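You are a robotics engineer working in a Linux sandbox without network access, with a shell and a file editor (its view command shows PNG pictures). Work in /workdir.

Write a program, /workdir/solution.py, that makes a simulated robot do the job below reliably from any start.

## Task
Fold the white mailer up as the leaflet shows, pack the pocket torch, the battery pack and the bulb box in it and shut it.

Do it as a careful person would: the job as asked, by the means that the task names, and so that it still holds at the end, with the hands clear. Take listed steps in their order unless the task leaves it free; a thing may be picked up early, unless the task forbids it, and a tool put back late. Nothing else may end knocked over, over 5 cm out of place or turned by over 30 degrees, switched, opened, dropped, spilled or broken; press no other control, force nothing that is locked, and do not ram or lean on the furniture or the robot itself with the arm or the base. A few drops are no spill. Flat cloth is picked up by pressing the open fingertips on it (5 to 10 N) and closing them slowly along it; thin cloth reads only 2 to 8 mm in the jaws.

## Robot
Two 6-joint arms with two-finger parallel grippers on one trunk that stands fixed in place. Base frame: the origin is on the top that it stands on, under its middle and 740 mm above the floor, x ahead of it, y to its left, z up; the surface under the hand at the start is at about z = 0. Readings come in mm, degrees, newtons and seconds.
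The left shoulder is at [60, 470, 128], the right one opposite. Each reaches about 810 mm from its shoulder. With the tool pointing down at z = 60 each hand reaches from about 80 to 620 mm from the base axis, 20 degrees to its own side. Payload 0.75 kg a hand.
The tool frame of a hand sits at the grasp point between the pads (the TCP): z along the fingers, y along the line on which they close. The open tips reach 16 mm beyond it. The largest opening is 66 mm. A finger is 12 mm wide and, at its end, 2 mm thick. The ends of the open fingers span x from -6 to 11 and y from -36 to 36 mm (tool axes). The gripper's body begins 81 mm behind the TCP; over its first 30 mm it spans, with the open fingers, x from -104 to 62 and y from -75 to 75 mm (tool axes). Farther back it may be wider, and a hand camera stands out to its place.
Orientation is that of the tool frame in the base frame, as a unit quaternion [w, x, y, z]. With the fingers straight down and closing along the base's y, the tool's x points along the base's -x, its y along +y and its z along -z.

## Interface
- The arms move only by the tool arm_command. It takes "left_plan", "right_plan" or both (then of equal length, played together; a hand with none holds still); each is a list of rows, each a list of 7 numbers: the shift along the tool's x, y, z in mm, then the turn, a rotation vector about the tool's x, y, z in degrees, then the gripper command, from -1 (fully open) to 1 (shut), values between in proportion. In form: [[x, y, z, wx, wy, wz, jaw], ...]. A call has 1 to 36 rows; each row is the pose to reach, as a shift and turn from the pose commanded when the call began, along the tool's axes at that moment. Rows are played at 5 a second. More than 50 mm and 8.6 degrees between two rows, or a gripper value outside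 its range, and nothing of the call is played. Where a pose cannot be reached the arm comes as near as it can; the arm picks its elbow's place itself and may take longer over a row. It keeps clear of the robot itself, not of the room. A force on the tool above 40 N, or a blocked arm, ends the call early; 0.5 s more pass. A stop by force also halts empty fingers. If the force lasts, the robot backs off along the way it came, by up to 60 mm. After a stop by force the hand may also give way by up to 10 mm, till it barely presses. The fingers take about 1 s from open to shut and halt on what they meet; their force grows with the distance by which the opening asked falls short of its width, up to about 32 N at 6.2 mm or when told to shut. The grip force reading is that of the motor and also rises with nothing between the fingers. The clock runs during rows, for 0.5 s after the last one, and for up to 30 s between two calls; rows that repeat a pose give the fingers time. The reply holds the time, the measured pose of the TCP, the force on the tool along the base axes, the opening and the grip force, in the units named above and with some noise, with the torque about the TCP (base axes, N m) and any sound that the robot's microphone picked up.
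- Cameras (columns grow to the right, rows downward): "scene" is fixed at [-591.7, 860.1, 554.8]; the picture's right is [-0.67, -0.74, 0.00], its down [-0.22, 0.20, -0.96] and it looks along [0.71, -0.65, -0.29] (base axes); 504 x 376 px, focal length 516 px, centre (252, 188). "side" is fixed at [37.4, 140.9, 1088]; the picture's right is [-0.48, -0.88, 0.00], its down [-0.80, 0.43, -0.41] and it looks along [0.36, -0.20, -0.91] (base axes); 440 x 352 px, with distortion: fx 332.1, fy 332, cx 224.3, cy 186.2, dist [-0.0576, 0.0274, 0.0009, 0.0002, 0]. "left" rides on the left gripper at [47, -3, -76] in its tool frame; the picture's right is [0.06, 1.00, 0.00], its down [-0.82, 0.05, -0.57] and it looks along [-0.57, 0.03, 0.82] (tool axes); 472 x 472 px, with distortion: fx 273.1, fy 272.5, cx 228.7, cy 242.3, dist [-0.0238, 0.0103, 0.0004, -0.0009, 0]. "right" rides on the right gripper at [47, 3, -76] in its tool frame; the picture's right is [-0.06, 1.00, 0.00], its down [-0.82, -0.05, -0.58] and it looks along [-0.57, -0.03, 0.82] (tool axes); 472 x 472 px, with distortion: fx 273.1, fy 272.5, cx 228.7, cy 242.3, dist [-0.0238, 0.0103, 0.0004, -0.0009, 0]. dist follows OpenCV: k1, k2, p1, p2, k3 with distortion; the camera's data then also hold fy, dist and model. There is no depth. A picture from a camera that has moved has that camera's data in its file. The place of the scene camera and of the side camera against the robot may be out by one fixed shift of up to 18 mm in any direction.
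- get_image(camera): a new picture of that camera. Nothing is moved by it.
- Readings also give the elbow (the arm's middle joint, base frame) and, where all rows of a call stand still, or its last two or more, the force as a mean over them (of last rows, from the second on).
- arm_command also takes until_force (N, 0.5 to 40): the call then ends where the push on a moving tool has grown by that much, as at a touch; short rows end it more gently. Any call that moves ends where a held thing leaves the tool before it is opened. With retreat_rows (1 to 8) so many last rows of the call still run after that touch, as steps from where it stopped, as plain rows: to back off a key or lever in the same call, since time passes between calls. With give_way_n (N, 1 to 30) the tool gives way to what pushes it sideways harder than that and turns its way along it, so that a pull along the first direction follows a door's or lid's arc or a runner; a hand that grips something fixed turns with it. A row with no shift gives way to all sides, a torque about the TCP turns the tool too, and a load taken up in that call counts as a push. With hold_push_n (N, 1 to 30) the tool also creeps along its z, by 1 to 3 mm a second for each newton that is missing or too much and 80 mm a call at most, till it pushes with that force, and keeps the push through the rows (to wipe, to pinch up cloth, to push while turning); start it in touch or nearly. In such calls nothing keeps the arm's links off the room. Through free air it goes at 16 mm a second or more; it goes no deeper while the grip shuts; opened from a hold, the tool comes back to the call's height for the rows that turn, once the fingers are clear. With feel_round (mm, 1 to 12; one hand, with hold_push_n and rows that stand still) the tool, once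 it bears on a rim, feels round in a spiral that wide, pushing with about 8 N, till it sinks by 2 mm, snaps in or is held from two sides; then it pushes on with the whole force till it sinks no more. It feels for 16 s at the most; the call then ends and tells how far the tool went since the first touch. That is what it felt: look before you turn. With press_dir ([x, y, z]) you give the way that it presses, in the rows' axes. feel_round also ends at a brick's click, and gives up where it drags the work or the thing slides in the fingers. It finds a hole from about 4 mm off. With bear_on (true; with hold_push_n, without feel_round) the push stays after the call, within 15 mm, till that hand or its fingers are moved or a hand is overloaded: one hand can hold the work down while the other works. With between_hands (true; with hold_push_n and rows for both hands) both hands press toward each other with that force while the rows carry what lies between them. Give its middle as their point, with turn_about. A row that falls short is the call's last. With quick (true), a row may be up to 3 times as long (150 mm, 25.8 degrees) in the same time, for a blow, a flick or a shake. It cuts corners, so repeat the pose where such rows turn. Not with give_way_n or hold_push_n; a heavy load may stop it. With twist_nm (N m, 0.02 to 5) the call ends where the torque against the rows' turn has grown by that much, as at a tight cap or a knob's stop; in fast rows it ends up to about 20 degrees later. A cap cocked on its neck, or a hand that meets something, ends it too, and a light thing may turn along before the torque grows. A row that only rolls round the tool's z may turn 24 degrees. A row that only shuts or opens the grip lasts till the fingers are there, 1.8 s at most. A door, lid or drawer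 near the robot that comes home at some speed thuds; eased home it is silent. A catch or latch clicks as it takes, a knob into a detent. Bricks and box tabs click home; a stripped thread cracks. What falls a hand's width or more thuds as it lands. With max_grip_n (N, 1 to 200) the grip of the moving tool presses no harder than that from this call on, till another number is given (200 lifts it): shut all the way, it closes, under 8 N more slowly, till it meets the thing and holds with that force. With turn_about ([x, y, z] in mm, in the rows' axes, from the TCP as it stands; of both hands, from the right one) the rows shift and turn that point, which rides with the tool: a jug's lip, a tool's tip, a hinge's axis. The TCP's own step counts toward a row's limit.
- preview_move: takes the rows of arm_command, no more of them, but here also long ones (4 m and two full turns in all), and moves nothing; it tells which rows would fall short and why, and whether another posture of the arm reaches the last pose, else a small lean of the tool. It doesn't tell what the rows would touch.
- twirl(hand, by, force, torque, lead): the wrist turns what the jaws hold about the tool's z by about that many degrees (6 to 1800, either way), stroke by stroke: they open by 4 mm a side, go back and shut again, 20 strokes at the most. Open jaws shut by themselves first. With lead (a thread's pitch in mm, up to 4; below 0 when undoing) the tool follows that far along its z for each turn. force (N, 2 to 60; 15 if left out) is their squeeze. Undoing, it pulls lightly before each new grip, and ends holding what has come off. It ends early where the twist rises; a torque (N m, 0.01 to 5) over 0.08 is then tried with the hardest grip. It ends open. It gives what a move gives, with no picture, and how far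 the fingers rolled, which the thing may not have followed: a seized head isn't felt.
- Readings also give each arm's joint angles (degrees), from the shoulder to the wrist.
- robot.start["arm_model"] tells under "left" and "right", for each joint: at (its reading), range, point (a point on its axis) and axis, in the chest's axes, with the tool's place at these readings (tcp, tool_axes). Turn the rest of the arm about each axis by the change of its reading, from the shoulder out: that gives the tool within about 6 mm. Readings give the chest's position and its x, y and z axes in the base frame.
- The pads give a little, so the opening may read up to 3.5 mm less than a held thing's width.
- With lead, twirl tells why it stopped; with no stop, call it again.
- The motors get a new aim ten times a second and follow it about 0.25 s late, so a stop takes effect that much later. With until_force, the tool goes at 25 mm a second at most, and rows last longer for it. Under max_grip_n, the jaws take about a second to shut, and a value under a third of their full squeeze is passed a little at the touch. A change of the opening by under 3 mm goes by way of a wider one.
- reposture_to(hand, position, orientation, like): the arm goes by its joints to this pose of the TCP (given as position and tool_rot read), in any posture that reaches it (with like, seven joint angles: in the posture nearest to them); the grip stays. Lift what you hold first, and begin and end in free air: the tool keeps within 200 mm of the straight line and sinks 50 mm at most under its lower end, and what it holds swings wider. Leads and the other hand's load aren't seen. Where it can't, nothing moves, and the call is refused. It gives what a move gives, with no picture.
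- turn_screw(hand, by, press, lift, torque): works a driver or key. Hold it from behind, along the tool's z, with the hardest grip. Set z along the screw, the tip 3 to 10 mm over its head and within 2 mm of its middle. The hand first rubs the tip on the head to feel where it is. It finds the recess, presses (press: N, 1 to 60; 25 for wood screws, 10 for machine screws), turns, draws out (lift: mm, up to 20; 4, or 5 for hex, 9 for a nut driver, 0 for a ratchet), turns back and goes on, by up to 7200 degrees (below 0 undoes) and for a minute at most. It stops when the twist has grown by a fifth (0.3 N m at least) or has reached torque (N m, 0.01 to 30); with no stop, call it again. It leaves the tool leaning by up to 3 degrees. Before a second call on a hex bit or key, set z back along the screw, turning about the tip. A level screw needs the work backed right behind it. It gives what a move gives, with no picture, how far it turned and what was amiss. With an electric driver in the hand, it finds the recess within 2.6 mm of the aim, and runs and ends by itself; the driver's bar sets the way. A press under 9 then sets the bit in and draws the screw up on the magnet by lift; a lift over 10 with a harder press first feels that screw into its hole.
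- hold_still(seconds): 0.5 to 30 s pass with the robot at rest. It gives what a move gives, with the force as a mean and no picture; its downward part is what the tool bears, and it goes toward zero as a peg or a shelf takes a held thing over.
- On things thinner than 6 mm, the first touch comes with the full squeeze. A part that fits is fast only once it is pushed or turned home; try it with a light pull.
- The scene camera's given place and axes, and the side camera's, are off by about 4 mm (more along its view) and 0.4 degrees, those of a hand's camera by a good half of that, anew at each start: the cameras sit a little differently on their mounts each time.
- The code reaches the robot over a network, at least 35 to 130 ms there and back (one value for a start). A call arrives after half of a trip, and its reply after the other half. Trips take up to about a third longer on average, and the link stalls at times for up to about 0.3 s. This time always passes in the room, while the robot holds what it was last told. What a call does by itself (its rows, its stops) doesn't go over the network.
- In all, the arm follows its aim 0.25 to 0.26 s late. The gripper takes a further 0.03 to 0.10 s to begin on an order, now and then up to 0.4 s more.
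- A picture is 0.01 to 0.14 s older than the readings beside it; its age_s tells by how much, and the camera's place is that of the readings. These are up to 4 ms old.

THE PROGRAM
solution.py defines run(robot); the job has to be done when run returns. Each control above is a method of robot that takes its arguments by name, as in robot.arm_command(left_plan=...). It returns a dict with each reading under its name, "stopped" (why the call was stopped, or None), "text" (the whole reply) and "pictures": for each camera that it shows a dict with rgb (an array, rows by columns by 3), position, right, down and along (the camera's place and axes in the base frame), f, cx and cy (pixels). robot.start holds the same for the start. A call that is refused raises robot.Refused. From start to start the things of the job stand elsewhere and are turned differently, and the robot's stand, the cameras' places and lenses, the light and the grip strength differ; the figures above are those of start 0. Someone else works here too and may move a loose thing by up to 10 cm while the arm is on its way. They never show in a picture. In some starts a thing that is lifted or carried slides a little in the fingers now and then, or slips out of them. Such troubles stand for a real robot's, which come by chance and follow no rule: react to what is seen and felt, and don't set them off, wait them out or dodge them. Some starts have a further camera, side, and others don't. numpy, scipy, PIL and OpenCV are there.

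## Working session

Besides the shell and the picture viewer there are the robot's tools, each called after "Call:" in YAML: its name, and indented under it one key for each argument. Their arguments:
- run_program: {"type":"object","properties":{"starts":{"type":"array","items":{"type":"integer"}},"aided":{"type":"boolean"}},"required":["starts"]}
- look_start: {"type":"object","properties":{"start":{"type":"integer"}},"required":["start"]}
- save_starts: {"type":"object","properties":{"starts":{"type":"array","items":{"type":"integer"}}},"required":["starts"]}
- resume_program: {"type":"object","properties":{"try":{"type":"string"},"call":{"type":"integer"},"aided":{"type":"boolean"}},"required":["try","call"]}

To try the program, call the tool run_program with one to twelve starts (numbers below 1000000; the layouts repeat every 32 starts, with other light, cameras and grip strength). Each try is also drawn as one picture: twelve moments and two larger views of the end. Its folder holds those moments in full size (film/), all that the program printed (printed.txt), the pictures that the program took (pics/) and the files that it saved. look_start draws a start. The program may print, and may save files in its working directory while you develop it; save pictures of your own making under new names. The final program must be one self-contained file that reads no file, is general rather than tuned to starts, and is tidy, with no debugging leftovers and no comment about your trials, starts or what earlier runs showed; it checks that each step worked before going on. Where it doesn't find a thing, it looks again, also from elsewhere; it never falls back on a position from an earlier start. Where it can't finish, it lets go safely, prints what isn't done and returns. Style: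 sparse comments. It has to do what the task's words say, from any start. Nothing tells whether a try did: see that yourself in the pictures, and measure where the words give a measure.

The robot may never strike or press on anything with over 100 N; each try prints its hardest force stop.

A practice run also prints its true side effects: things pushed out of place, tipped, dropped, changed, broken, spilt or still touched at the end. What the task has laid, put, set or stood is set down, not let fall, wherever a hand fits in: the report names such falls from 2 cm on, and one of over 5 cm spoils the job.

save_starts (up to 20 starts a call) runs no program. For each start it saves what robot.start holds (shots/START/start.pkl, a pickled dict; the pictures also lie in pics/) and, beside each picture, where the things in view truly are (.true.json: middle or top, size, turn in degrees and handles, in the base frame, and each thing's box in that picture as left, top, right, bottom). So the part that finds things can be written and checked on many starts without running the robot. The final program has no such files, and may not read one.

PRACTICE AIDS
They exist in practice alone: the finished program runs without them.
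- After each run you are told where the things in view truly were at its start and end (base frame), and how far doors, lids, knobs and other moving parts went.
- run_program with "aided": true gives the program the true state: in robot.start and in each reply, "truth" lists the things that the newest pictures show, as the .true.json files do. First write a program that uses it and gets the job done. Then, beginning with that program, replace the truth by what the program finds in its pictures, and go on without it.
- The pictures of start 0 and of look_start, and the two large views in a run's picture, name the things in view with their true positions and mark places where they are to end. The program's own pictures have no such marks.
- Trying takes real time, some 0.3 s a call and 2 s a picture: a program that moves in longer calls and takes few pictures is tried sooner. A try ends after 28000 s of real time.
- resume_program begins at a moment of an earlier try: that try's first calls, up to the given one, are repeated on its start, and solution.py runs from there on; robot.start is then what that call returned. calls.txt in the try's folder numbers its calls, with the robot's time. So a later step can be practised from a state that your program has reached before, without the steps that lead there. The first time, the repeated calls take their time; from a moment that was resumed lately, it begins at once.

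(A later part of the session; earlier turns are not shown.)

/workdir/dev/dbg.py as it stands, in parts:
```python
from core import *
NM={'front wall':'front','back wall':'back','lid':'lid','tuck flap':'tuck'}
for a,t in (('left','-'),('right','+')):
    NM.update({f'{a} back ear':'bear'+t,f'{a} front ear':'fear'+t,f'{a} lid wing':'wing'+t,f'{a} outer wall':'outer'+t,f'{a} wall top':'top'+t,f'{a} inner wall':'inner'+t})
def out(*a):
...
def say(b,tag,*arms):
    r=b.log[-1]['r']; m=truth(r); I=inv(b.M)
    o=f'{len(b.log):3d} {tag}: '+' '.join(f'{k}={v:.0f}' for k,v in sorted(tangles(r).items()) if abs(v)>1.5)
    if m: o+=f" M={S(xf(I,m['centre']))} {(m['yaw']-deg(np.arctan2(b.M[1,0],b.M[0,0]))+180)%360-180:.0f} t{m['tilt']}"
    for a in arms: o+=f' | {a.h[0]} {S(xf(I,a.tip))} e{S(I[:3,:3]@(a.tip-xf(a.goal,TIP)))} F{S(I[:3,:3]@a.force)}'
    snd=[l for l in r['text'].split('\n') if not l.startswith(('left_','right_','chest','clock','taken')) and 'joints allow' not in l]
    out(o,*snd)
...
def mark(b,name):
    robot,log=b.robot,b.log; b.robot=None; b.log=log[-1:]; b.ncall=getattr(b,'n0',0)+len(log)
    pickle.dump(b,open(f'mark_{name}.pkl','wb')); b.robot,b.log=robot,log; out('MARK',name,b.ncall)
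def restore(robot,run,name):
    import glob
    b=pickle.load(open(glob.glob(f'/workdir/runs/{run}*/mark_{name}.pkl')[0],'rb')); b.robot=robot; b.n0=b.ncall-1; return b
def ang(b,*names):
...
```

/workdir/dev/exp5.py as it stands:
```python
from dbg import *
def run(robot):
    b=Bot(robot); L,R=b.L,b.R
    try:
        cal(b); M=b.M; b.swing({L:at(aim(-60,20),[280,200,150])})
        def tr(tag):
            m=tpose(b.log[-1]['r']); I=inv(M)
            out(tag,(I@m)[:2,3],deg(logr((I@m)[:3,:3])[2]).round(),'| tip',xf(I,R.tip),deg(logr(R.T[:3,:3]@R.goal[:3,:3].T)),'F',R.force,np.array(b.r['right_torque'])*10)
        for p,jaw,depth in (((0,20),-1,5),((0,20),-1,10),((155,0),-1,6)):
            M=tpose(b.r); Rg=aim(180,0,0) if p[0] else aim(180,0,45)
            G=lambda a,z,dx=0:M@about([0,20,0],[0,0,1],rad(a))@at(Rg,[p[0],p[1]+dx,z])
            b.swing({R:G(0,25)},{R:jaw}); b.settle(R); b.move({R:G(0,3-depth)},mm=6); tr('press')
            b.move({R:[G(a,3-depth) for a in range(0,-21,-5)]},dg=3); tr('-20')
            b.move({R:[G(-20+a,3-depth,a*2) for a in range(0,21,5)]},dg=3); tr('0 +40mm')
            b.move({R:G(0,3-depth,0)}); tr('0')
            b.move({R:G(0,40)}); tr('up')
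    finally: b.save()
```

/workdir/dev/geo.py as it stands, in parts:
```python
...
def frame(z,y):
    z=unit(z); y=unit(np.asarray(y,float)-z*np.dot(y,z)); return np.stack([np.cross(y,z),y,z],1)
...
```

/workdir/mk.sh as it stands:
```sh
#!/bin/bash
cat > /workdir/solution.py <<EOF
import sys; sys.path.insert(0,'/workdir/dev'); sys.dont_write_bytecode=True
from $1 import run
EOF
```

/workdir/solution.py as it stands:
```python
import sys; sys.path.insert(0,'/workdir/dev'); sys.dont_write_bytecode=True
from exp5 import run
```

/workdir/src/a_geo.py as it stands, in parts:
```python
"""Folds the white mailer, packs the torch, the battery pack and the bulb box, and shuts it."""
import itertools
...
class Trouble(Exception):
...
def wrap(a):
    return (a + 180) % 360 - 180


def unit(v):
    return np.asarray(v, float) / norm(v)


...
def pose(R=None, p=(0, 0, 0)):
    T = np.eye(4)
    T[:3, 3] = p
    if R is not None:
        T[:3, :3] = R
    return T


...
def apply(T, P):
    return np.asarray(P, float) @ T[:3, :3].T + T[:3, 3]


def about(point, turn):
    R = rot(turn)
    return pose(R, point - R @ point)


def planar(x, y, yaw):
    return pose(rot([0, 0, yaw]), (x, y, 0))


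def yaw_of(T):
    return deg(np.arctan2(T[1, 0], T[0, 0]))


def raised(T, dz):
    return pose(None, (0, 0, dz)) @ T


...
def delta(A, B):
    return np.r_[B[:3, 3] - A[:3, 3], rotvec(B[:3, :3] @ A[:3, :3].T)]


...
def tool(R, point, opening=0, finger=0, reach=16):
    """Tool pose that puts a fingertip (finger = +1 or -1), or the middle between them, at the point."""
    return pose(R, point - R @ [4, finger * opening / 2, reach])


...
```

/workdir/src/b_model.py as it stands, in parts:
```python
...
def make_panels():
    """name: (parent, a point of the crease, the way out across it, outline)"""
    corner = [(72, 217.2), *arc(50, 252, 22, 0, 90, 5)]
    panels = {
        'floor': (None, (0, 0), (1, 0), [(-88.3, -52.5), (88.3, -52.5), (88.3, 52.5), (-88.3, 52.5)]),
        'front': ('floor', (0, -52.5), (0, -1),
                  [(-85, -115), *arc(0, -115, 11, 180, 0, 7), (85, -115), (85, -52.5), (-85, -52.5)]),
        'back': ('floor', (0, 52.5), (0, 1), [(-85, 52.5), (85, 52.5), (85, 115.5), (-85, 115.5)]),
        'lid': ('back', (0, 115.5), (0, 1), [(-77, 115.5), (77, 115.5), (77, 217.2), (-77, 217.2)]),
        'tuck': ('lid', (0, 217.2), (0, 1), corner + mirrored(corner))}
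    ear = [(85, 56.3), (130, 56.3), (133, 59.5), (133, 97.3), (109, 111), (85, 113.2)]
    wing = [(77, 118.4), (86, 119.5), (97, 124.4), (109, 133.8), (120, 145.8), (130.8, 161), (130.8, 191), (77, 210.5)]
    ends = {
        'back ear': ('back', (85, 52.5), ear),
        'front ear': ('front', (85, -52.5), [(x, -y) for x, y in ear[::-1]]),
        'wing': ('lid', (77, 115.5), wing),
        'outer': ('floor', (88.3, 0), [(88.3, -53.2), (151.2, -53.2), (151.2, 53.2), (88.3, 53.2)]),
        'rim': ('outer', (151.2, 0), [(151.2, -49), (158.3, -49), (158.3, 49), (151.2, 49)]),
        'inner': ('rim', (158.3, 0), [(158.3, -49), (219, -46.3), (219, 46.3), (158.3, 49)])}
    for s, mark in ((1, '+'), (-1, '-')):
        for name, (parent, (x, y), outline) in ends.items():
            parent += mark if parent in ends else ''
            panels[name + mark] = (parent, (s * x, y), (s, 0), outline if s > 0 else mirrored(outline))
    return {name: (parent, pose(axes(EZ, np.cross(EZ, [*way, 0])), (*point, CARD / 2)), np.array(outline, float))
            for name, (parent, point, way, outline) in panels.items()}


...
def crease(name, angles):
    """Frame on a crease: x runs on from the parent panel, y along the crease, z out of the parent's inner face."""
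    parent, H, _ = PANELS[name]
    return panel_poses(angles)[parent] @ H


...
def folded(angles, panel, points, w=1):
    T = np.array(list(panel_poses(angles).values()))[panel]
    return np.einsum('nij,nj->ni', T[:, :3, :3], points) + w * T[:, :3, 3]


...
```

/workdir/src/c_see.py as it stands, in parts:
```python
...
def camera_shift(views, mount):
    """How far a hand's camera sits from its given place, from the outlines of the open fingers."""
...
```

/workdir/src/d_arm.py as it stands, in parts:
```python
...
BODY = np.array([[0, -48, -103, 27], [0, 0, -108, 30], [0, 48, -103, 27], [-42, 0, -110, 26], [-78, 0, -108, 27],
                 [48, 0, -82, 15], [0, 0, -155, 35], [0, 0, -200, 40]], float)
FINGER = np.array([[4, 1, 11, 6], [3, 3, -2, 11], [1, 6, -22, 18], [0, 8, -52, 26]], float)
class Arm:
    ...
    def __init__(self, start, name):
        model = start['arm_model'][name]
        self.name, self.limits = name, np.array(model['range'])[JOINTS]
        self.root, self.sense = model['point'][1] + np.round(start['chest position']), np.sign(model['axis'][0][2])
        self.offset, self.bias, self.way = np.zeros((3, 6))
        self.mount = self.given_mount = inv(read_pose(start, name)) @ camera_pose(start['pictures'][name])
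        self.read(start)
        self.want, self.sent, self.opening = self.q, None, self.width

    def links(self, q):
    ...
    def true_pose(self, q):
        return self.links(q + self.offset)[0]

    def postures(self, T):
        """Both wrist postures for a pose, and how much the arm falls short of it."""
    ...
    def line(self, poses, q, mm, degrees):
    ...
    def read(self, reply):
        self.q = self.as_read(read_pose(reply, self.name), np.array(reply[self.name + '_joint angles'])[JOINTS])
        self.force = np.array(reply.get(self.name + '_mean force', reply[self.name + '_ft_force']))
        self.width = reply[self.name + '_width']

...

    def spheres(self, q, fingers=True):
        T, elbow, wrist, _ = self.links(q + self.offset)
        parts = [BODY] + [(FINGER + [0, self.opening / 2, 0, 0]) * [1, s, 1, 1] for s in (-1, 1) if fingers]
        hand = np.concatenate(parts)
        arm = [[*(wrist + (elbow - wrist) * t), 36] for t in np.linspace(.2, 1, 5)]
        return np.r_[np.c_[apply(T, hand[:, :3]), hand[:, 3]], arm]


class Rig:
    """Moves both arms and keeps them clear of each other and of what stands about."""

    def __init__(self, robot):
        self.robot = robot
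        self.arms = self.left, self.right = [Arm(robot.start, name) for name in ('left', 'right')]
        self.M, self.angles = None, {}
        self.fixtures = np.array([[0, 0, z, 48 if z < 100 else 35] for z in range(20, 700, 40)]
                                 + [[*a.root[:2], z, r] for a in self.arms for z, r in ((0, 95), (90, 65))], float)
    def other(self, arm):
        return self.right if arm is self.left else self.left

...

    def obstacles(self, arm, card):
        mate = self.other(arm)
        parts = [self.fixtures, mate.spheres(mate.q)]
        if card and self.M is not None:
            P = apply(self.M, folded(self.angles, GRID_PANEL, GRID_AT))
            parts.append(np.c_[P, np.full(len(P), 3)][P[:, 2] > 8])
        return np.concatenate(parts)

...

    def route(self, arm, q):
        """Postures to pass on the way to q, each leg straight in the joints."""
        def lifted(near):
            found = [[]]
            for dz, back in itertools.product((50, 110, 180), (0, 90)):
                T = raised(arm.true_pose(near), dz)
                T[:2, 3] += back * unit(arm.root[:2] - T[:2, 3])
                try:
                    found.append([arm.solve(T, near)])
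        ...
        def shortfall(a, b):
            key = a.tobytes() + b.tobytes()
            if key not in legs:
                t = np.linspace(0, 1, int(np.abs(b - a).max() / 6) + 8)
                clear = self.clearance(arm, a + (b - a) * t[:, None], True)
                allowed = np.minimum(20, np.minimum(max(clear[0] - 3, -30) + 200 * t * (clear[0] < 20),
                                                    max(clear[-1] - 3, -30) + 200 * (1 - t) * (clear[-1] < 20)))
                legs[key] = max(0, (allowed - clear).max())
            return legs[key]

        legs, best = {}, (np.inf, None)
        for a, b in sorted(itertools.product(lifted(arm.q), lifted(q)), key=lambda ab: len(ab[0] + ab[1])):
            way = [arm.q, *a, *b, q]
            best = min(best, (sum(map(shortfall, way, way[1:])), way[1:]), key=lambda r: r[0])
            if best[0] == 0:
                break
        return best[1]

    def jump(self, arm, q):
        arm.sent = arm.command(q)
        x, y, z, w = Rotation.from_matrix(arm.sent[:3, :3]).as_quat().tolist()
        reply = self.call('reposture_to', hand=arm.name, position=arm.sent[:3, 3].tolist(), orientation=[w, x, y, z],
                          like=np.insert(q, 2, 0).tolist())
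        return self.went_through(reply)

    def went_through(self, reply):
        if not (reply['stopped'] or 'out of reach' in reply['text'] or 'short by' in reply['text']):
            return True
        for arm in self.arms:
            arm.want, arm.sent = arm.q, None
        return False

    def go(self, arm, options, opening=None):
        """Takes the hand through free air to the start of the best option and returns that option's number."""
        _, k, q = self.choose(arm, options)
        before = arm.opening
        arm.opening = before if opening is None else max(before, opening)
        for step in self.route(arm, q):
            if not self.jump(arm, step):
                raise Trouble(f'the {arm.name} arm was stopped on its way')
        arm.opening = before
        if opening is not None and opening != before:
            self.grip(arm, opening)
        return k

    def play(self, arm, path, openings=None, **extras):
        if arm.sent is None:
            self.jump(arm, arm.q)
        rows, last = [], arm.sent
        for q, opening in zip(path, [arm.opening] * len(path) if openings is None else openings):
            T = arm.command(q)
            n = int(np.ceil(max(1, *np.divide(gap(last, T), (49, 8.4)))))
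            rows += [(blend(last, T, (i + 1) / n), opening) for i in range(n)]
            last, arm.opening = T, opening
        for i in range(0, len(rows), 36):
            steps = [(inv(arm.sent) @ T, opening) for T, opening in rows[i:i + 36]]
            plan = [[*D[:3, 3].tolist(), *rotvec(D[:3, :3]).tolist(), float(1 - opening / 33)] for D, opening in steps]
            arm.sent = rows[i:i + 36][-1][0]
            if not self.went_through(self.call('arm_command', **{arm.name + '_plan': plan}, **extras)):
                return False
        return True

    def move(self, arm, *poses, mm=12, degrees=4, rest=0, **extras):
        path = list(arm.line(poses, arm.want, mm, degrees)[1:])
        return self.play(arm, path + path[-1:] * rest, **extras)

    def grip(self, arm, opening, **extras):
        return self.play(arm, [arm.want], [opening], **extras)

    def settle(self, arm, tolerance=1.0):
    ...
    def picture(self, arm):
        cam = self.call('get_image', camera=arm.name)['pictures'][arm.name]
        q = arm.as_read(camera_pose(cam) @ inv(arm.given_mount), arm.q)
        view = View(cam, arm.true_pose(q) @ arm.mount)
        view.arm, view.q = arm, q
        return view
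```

```bash
cd /workdir/src && python3 - <<'EOF'
s=open('d_arm.py').read()
a=s.index("    def obstacles(self"); b=s.index("    def route(self")
s=s[:a]+'''    def card(self, *changes):
        """Spheres on the raised parts of the mailer, as it is and with each change of its creases."""
        if self.M is None:
            return np.zeros((0, 4))
        P = np.concatenate([folded({**self.angles, **c}, GRID_PANEL, GRID_AT) for c in ({}, *changes)])
        P = np.unique(np.round(P[P[:, 2] > 8] / 6), axis=0) * 6
        return np.c_[apply(self.M, P), np.full(len(P), 3)]

    def clearance(self, arm, path, around, fingers):
        around, out = np.r_[self.fixtures, around], []
        for q in path:
            S = arm.spheres(q, fingers)
            low = (S[:, 2] - S[:, 3])[:None if fingers == 'all' else len(BODY)]
            out.append(min((cdist(S[:, :3], around[:, :3]) - S[:, 3:] - around[:, 3]).min(),
                           low.min() - 14, 585 - np.abs(S[:, 1]).max()))
        return np.array(out)

    def choose(self, arm, options, around=None, fingers=None):
        """Of the options (lists of poses), the number of the easiest one and its path in the joints."""
        mate, ranked = self.other(arm), []
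        around = mate.spheres(mate.q, 'all') if around is None else around
        for k, poses in enumerate(options):
            for q in arm.postures(poses[0])[0]:
                try:
                    path = arm.line(poses, q - arm.offset, 25, 8)
                except Trouble:
                    continue
                cost = (np.abs(path[0] - arm.want).sum() / 60 + max(0, np.abs(np.diff(path, axis=0)).max() - 14)
                        + max(0, 10 - min(map(arm.room, path))) + max(0, 22 - np.abs(path[:, 4]).min()))
                ranked.append((cost, k, path))
        best = (60, None, None)
        for cost, k, path in sorted(ranked, key=lambda r: r[0]):
            if cost < best[0]:
                cost += 1.5 * max(0, 20 - self.clearance(arm, path, around, fingers).min())
                best = min(best, (cost, k, path), key=lambda r: r[0])
        if best[1] is None:
            raise Trouble(f'the {arm.name} hand has no way to work at {np.round(options[0][-1][:3, 3])}')
        self.cost = best[0]
        return best[1:]

'''+s[b:]
s=s.replace("clear = self.clearance(arm, a + (b - a) * t[:, None], True)","clear = self.clearance(arm, a + (b - a) * t[:, None], around, 'all')")
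s=s.replace("        legs, best = {}, (np.inf, None)","        mate = self.other(arm)\n        legs, best, around = {}, (np.inf, None), np.r_[self.card(), mate.spheres(mate.q, 'all')]")
a=s.index("    def go(self"); b=s.index("    def play(self")
s=s[:a]+'''    def go(self, arm, q, opening=None):
        """Takes the hand through free air to a posture."""
        if opening is not None and opening < arm.opening:
            self.grip(arm, opening)
        for step in self.route(arm, q):
            if not self.jump(arm, step):
                raise Trouble(f'the {arm.name} arm was stopped on its way')
        if opening is not None and opening > arm.opening:
            self.grip(arm, opening)

'''+s[b:]
a=s.index("    def spheres(self"); b=s.index("class Rig")
s=s[:a]+'''    def spheres(self, q, fingers=None):
        """The hand and the forearm as spheres, with 'all' of the fingers, their 'roots' or none of them."""
        T, elbow, wrist, _ = self.links(q + self.offset)
        finger = FINGER[{'all': 0, 'roots': 2, None: 4}[fingers]:] + [0, self.opening / 2, 0, 0]
        hand = np.r_[BODY, finger, finger * [1, -1, 1, 1]]
        arm = [[*(wrist + (elbow - wrist) * t), 36] for t in np.linspace(.2, 1, 5)]
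        return np.r_[np.c_[apply(T, hand[:, :3]), hand[:, 3]], arm]


'''+s[b:]
s=s.replace("self.want, self.sent, self.opening = self.q, None, self.width","self.want, self.sent, self.opening = self.q, None, 66")
open('d_arm.py','w').write(s)
EOF
cat > e_job.py <<'EOF'
# ---------------------------------------------------------------- the job

CENTRE = np.array([0, 50, 0])


def sprung(peak):
    """Where a crease comes to rest after it has been bent to the peak."""
    return .55 * (peak - 9)


def on_flap(angle, radius, along=0, behind=CARD / 2):
    """A point on the outer face of a flap at that angle, in its crease's frame."""
    return np.array([radius * cos(angle) + behind * sin(angle), along, radius * sin(angle) - behind * cos(angle)])


class Job(Rig):
    def __init__(self, robot):
        super().__init__(robot)
        self.places, self.shots = [], []

    def note(self, what):
        pass

    def near(self, side):
        """The arm at that end of the mailer."""
        return self.left if side * self.M[1, 0] > 0 else self.right

    def bearing(self, arm, point):
        return deg(np.arctan2(*(point - arm.root)[1::-1]))

    def gaze(self, arm, R, target, distance):
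        return pose(R, target - R @ apply(arm.mount, EZ * distance))

    def stand(self, arm, poses, opening=None):
        mate = self.other(arm)
        around = np.r_[self.card(), mate.spheres(mate.q, 'all')]
        _, path = self.choose(arm, [[T, T] for T in poses], around, 'all')
        self.go(arm, path[0], opening)

    def park(self, arm):
        side = np.sign(arm.root[1])
        self.stand(arm, [tool(aim(-55 * side, 10, roll), [230, 330 * side, 170]) for roll in (0, 90, -90)])

    def calibrate(self, arms):
        """Learns the joints' and cameras' errors from pictures of the flat blank."""
        self.places.append(self.M)
        for arm in arms:
            target = apply(self.M, CENTRE)
            target += unit((arm.root - target) * [1, 1, 0]) * np.clip(norm(arm.root - target) - 520, 0, 130)
            for tilt, roll, distance in ((12, 0, 260), (15, 70, 220), (25, 140, 230), (25, -140, 230), (15, -70, 220)):
                try:
                    self.stand(arm, [self.gaze(arm, aim(self.bearing(arm, target), tilt + more, roll), target, distance + 2 * more)
                                     for more in (0, 12)], 66)
                except Trouble:
                    continue
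                view = self.picture(arm)
                fit = Fit([view], self.M, self.angles, slide=(.01,) * 3, camera=(30, 6), reaches=(40, 30, 20, 14, 8, 5, 3, 3))
                self.note(f'view {fit.matched} {fit.share:.2f}')
                if fit.matched > 90 and fit.share > .6:
                    covariance = 4 * fit.covariance[3:, 3:] + np.diag(np.repeat([.4, .1], 3) ** 2)
                    self.shots.append((view, fit.cameras[0], np.linalg.inv(np.linalg.cholesky(covariance)), len(self.places) - 1))
            self.park(arm)
        views = [[s[0] for s in self.shots if s[0].arm is arm] for arm in self.arms]
        shifts = [camera_shift(v, arm.given_mount) if v else np.zeros(3) for arm, v in zip(self.arms, views)]
        spread = np.r_[np.tile([1, .6, .6, 2, 1.2, 3, .5, .5, .5, .25, .25, .25], 2), np.tile([20, 20, 6], len(self.places))]

        def adopt(x):
            v = x * spread
            for arm, shift, own in zip(self.arms, shifts, v[:24].reshape(2, 12)):
                arm.offset, arm.mount = own[:6], pose(None, shift + own[6:9]) @ arm.given_mount @ pose(rot(own[9:]))
            return [M @ planar(*d) for M, d in zip(self.places, v[24:].reshape(-1, 3))]

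        def errors(x):
            places = adopt(x)
            return np.concatenate([W @ delta(C, inv(places[k]) @ w.arm.true_pose(w.q) @ w.arm.mount)
                                   for w, C, W, k in self.shots] + [x])

        best = least_squares(errors, np.zeros(len(spread)), loss='soft_l1', f_scale=2, max_nfev=12)
        self.places = adopt(best.x)
        self.M = self.places[-1]
        self.note(f'cal {best.cost:.0f} {len(self.shots)} {self.left.offset} {self.right.offset}')

    def look(self, arm, free=(), slide=(8, 8, 3), reaches=(16, 10, 6, 4, 3)):
        fit = Fit([self.picture(arm)], self.M, self.angles, free, slide, reaches=reaches)
        if fit.matched > 30 and fit.share > .4:
            self.M, self.angles = fit.M, fit.angles
        self.note(f'look {fit.matched} {fit.share:.2f} ' + ' '.join(f'{n}~{fit.angles[n]:.0f}' for n in dict(free)))
        return fit

    def hold(self, arm, spots, work, changes=()):
        """Presses the mailer down at one of the spots, out of the way of the other hand's work."""
        mate = self.other(arm)
        around = np.concatenate([self.card(*changes)] + [mate.spheres(q, 'all') for q in [mate.q, *work]])
        if arm.opening:
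            self.grip(arm, 0)
        options = []
        for spot, turn, tilt, roll in itertools.product(spots, range(-90, 91, 30), (10, 25, 40), (0, 90, 180, -90)):
            p = apply(self.M, [*spot, CARD + (5 if roll % 180 == 0 else 2) * sin(tilt)])
            T = tool(aim(self.bearing(arm, p) + turn, tilt, roll), p)
            options.append([raised(T, 25), T])
        k, path = self.choose(arm, options, around, 'roots')
        self.go(arm, path[0])
        self.settle(arm)
        self.move(arm, raised(options[k][1], -7), mm=6)
        self.note(f'hold {k % 84 // 12 * 30 - 90} {(10, 25, 40)[k % 12 // 4]} {k % 4 * 90} cost {self.cost:.0f}')

    def let_go(self, arm):
        self.move(arm, raised(arm.goal, 45))

    def work(self, arm, plan, variants, opening, holder=None, changes=(), free=()):
        """Brings the hand to the start of a plan, with the other one holding the mailer, and plans anew from there."""
        before, arm.opening = arm.opening, opening
        k, path = self.choose(arm, [plan(v) for v in variants], np.zeros((0, 4)) if holder else None)
        self.note(f'work {variants[k]} cost {self.cost:.0f}')
        if holder:
            self.hold(self.other(arm), holder, path, changes)
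        arm.opening = before
        self.go(arm, path[0], opening)
        self.settle(arm)
        self.look(arm, free)
        return plan(variants[k])

    def prise(self, arm, name, length, along, peak, holder):
        """Lifts a flat flap by friction on its cut edge, so that it stays a little raised."""
        def plan(finger):
            H = self.M @ crease(name, self.angles)

            def at(point, tilt):
                return H @ tool(aim(180, tilt, 90 * finger), point, 66, -finger)

            return ([at([length + 9, along, z], 15) for z in (30, -4)] + [at([length - 6, along, -3], 15)]
                    + [at(on_flap(a, length - 6, along), 15 + a / 5) for a in np.arange(10, peak + 1, 10)]
                    + [at(on_flap(peak - 10, length + 20, along), 15 + peak / 5)])

        poses = self.work(arm, plan, (1, -1), 66, holder)
        self.move(arm, *poses[:2], mm=6)
        self.move(arm, poses[2], mm=3)
        self.note('edge')
        self.move(arm, *poses[3:-1], mm=4)
        self.note('prised')
        self.move(arm, poses[-1], rest=1)
        self.angles[name] = sprung(peak)
        self.look(arm, {name: 10})

    def sweep(self, arm, name, along, track, holder, changes, turns=(0,)):
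        """Pushes a raised flap over with the shut fingers; the track gives angle, radius and tilt."""
        def plan(variant):
            turn, roll = variant
            H = self.M @ crease(name, self.angles)
            return [H @ tool(aim(180 + turn, tilt, roll), on_flap(a, r, along, 4)) for a, r, tilt in track]

        return self.work(arm, plan, list(itertools.product(turns, (0, 90, 180, -90))), 0, holder, changes)

    def fold_back(self):
        arm, holder = self.left, self.right
        self.prise(arm, 'tuck', 56.8, 0, 80, [(0, 0)])
        self.let_go(holder)
        track = [(10, 240, 35), (2.5, 232, 35), (2.5, 195, 35), (10, 195, 40), (20, 192, 48), (40, 182, 55), (60, 160, 55), (75, 125, 55),
                 (88, 85, 55), (100, 55, 55)] + [(a, 50, 55 - (a - 110) / 4) for a in range(110, 191, 10)]
        poses = self.sweep(arm, 'back', -40, track, [(175, 0)], [{'back': a, 'lid': b} for a, b in ((60, 30), (100, 10), (130, 0), (150, 0), (170, -20))])
        self.move(arm, *poses[:3], mm=8)
        for i in range(3, len(poses), 2):
            self.move(arm, *poses[i:i + 2], mm=10)
            self.note(f'back {track[min(i + 1, len(track) - 1)]}#')
        self.move(arm, *poses[:8:-1], poses[6], poses[5], rest=1)
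        self.angles.update(back=88)
        self.note('back done#')
        self.let_go(holder)

    def drag(self, arm, target):
        spot = apply(self.M, [0, -10, CARD])
        shift = pose(None, [*(target - self.M[:2, 3]), 0])
        options = []
        for tilt, roll in itertools.product((5, 20), (0, 90, -90)):
            T = tool(aim(self.bearing(arm, spot), tilt, roll), spot)
            options.append([raised(T, 25), raised(T, -7), shift @ raised(T, -7), shift @ raised(T, 25)])
        self.grip(arm, 0)
        k, path = self.choose(arm, options, self.card(), 'roots')
        self.go(arm, path[0])
        self.move(arm, options[k][1], mm=6)
        start = arm.at[:2, 3]
        self.move(arm, options[k][2], rest=1)
        self.note('dragged')
        self.M = pose(None, [*(arm.at[:2, 3] - start), 0]) @ self.M
        self.move(arm, raised(arm.at, 25))

    def turn(self, arm, side, angle):
        """Turns the mailer by pushing on the side edge of one end."""
        way = side * np.sign(angle)
        centre = np.array([-side * 85, 25, 0])
        options = []
        for tilt, roll in itertools.product((15,), (90, -90)):
            R = aim(90 * way, tilt, roll)
            start = [tool(R, [side * 200, -way * 58, z]) for z in (25, -2)]
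            options.append([self.M @ T for T in start] + [self.M @ about(centre, EZ * a) @ tool(R, [side * 200, -way * 48, -2])
                                                        for a in np.linspace(0, angle, 7)])
        k, path = self.choose(arm, options)
        self.go(arm, path[0], 0)
        self.settle(arm)
        self.move(arm, *options[k], mm=8)
        self.M = self.M @ about(centre, EZ * angle)
        self.note('turned')
        self.move(arm, raised(arm.goal, 30))

    def survey(self, arm, free=()):
        target = apply(self.M, [0, 20, 20])
        self.stand(arm, [self.gaze(arm, aim(self.bearing(arm, target), 10, roll), target, 270) for roll in (0, 45, -45)], 66)
        return self.look(arm, free, (20, 20, 8), (40, 30, 20, 14, 8, 5, 3))


EOF
cd ../dev; cat > build.py <<'EOF'
import glob
def source(): return ''.join(open(f).read() for f in sorted(glob.glob('/workdir/src/?_*.py')))
if __name__=='__main__': open('/workdir/solution.py','w').write(source())
EOF
cat > sol.py <<'EOF'
from build import source
open('/tmp/sol_all.py','w').write(source()); exec(compile(source(),'/tmp/sol_all.py','exec'))
EOF
cat > hx.py <<'EOF'
from sol import *
import pickle,glob,time,os
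np.set_printoptions(suppress=True,precision=1,linewidth=250)
NM={'front wall':'front','back wall':'back','lid':'lid','tuck flap':'tuck'}
for a,t in (('left','-'),('right','+')):
    NM.update({f'{a} back ear':'back ear'+t,f'{a} front ear':'front ear'+t,f'{a} lid wing':'wing'+t,f'{a} outer wall':'outer'+t,f'{a} wall top':'rim'+t,f'{a} inner wall':'inner'+t})
def SH(n): return n.replace('back ear','be').replace('front ear','fe').replace('outer','o').replace('inner','i').replace('rim','r').replace('wing','w')
def S(v): return '('+','.join(str(int(round(x))) for x in v)+')'
def out(*a):
    with open('dbg.txt','a') as f: print(*a,file=f)
def truth(r,name='white mailer'):
    t=[t for t in r.get('truth',[]) if t['name']==name]; return t[0] if t else None
def tangles(r): return {NM[t['name'][13:]]:t['now'] for t in r.get('truth',[]) if t['name'][13:] in NM}
def tpose(r,name='white mailer'):
    m=truth(r,name); return planar(*m['centre'][:2],m['yaw']) if m else None
class Dev(Job):
    def __init__(s,robot):
        s.log=[]; s.n=0; s.ta={}; s.shown={}; s.last=None; s.tag=''; super().__init__(robot)
    def call(s,name,**k):
        r=super().call(name,**k); s.n+=1; s.ta.update(tangles(r))
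        if 'hand' in k: s.last=k['hand']
        for h in ('left','right'):
            if h+'_plan' in k: s.last=h
        s.log.append(dict(n=s.n,name=name,args=k if name!='arm_command' else None,r=r,M=s.M,ang=dict(s.angles),ta=dict(s.ta),tag=s.tag,arms={a.name:dict(q=a.q,want=a.want,off=a.offset,X=a.mount,X0=a.given_mount,T=a.at,width=a.width) for a in s.arms}))
        t=r.get('text','')
        snd=[l for l in t.split('\n') if any(w in l for w in ('sound','heard','click','thud','short by','out of reach'))]
        if r.get('stopped') or snd: out(f'  {s.n} !!',r.get('stopped') or '',*[l[:150] for l in snd])
        return r
    def note(s,what):
        s.tag=what.strip('#')
        if what.endswith('#'): s.call('get_image',camera=getattr(s,'cam','scene'))
        r=s.log[-1]['r'] if s.log else {}; o=f'{s.n:3d} {s.tag}:'
        if getattr(s,'quiet',None) and what.startswith(s.quiet): return
        for k,v in sorted(s.ta.items()):
            if abs(v-s.shown.get(k,0))>1.5: o+=f' {SH(k)}={v:.0f}'; s.shown[k]=v
        m=truth(r)
        if m and s.M is not None: o+=f" M{S([*apply(inv(s.M),m['centre'])[:2],wrap(m['yaw']-yaw_of(s.M))])}"+(f" t{m['tilt']}" if m['tilt'] else '')
        if s.last and s.M is not None and not what.startswith(('look','work','view','cal')):
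            a=getattr(s,s.last); I=inv(s.M); o+=f' {a.name[0]}{S(apply(I@a.at,[4,0,16]))} e{S(I[:3,:3]@(a.at-a.goal)[:3,3])} F{S(I[:3,:3]@a.force)}'
        out(o)
    def mark(s,name):
        robot,log=s.robot,s.log; s.robot=None; s.log=[]; pickle.dump(s,open(f'mark_{name}.pkl','wb')); s.robot,s.log=robot,log; out('MARK',name,s.n,'clock',[e['r']['clock'] for e in log if 'clock' in e['r']][-1:])
    def save(s): pickle.dump(s.log,open('log.pkl','wb'))
def restore(robot,run,name):
    j=pickle.load(open(glob.glob(f'/workdir/runs/{run}*/mark_{name}.pkl')[0],'rb')); j.robot=robot
    if hasattr(robot,'load'): robot.load(j)
    for a in j.arms: a.sent=None
    return j
EOF
cat > fk.py <<'EOF'
import sys,importlib,json
from hx import *
import hx
class Fake:
    class Refused(Exception): pass
    def __init__(s,n):
        s.start=pickle.load(open(f'/workdir/shots/{n}/start.pkl','rb')); s.start['truth']=json.load(open(f'/workdir/shots/{n}/pics/000_side.true.json'))['things']; s.t=0
def call(s,name,**k):
    f=s.robot; s.n+=1
    if name=='arm_command': f.t+=.6+.2*len(k.get('left_plan',k.get('right_plan')))
    if name=='reposture_to': f.t+=2
    for h in ('left','right'):
        if h+'_plan' in k or k.get('hand')==h: s.last=h
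    for a in s.arms: a.q=a.want
    if s.last:
        a=getattr(s,s.last); m=s.other(a); c=s.clearance(a,[a.q],m.spheres(m.q,'all'),None)[0]
        if c<0: print('   close',s.n,a.name,round(c))
    r=dict(text='',stopped=None,clock=f.t); s.log.append(dict(r=r)); return r
if __name__=='__main__':
    os.chdir('/tmp'); Dev.call=call; hx.out=print
    def look(s,*a,**k): s.n+=1
    Dev.look=look; Dev.calibrate=lambda s,a:[s.park(x) for x in a]; Dev.save=lambda s:None; Dev.quiet=tuple(sys.argv[3].split(',')) if len(sys.argv)>3 else None
    f=Fake(int(sys.argv[2])); t=time.time(); importlib.import_module(sys.argv[1]).run(f); print('time',round(f.t),'cpu',round(time.time()-t))
EOF
cat > x1.py <<'EOF'
from hx import *
def run(robot):
    j=Dev(robot); L,R=j.arms
    try:
        j.M=tpose(robot.start); j.calibrate([R,L])
        j.drag(R,np.array([235,-170])); j.survey(R)
        j.turn(R,1,-yaw_of(j.M)); j.survey(R)
        j.drag(R,np.array([205,-125])); j.survey(R); j.mark('placed')
        j.fold_back(); j.survey(R,{'back':10,'lid':15}); j.park(L); j.mark('back')
    finally: j.save()
EOF
python3 fk.py x1 2 'back ('; cd ..; ./mk.sh x1
```

```text
  6 dragged: r(-33,39,-4) e(0,0,0) F(1,0,0)
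 14 turned: r(200,-48,-2) e(0,0,0) F(1,0,0)
 22 dragged: r(-46,5,-4) e(0,0,0) F(1,0,0)
MARK placed 27 clock [41.00000000000001]
 27 work -1 cost 2:
 30 hold 0 10 0 cost 1: r(0,0,-3) e(0,0,0) F(1,0,0)
 34 edge: l(0,236,7) e(0,0,0) F(0,0,0)
 35 prised: l(0,199,68) e(0,0,0) F(0,0,0)
 38 work (0, -90) cost 4:
 41 hold 90 25 90 cost 3: r(175,0,-3) e(0,0,0) F(1,0,0)
 64 back done: l(40,194,115) e(0,0,0) F(0,0,0)
MARK back 69 clock [99.39999999999999]
time 99 cpu 1
```

```bash
cd /workdir; ls; ls dev src runs; cat solution.py; wc -l src/*.py dev/*.py
```

```text
dev
mk.sh
pics
runs
shots
solution.py
src
start0
tbl.py
tbl2.py
tbl3.py
dev:
bot0.py
build.py
cal.pkl
core.py
dbg.py
exp1.py
exp2.py
exp3.py
exp4.py
exp5.py
exp_cal.py
exp_trk.py
fake.py
fk.py
geo.py
hx.py
lg.py
model.py
sheet.py
sol.py
t1.py
t2.py
t3.py
t4.py
t5.py
t6.py
t7.py
t8.py
t9.py
tmpl.npy
tmpl.py
x1.py

runs:
004_start0
005_start22
005_start23
005_start7
006_start22
006_start7
007_start22
007_start7
008_start22
009_start22
010_start22
011_start22
012_start22
013_start22
014_start22
015_start22
016_start22

src:
a_geo.py
b_model.py
c_see.py
d_arm.py
e_job.py
import sys; sys.path.insert(0,'/workdir/dev'); sys.dont_write_bytecode=True
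from x1 import run
  136 src/a_geo.py
  109 src/b_model.py
  106 src/c_see.py
  261 src/d_arm.py
  210 src/e_job.py
   37 dev/bot0.py
    3 dev/build.py
  136 dev/core.py
   33 dev/dbg.py
   24 dev/exp1.py
   18 dev/exp2.py
   19 dev/exp3.py
   29 dev/exp4.py
   17 dev/exp5.py
   27 dev/exp_cal.py
   36 dev/exp_trk.py
   34 dev/fake.py
   23 dev/fk.py
   59 dev/geo.py
   48 dev/hx.py
   11 dev/lg.py
   85 dev/model.py
   15 dev/sheet.py
    2 dev/sol.py
    9 dev/t1.py
   13 dev/t2.py
   23 dev/t3.py
   37 dev/t4.py
   27 dev/t5.py
   28 dev/t6.py
   18 dev/t7.py
   42 dev/t8.py
   10 dev/t9.py
   31 dev/tmpl.py
   10 dev/x1.py
 1726 total
```

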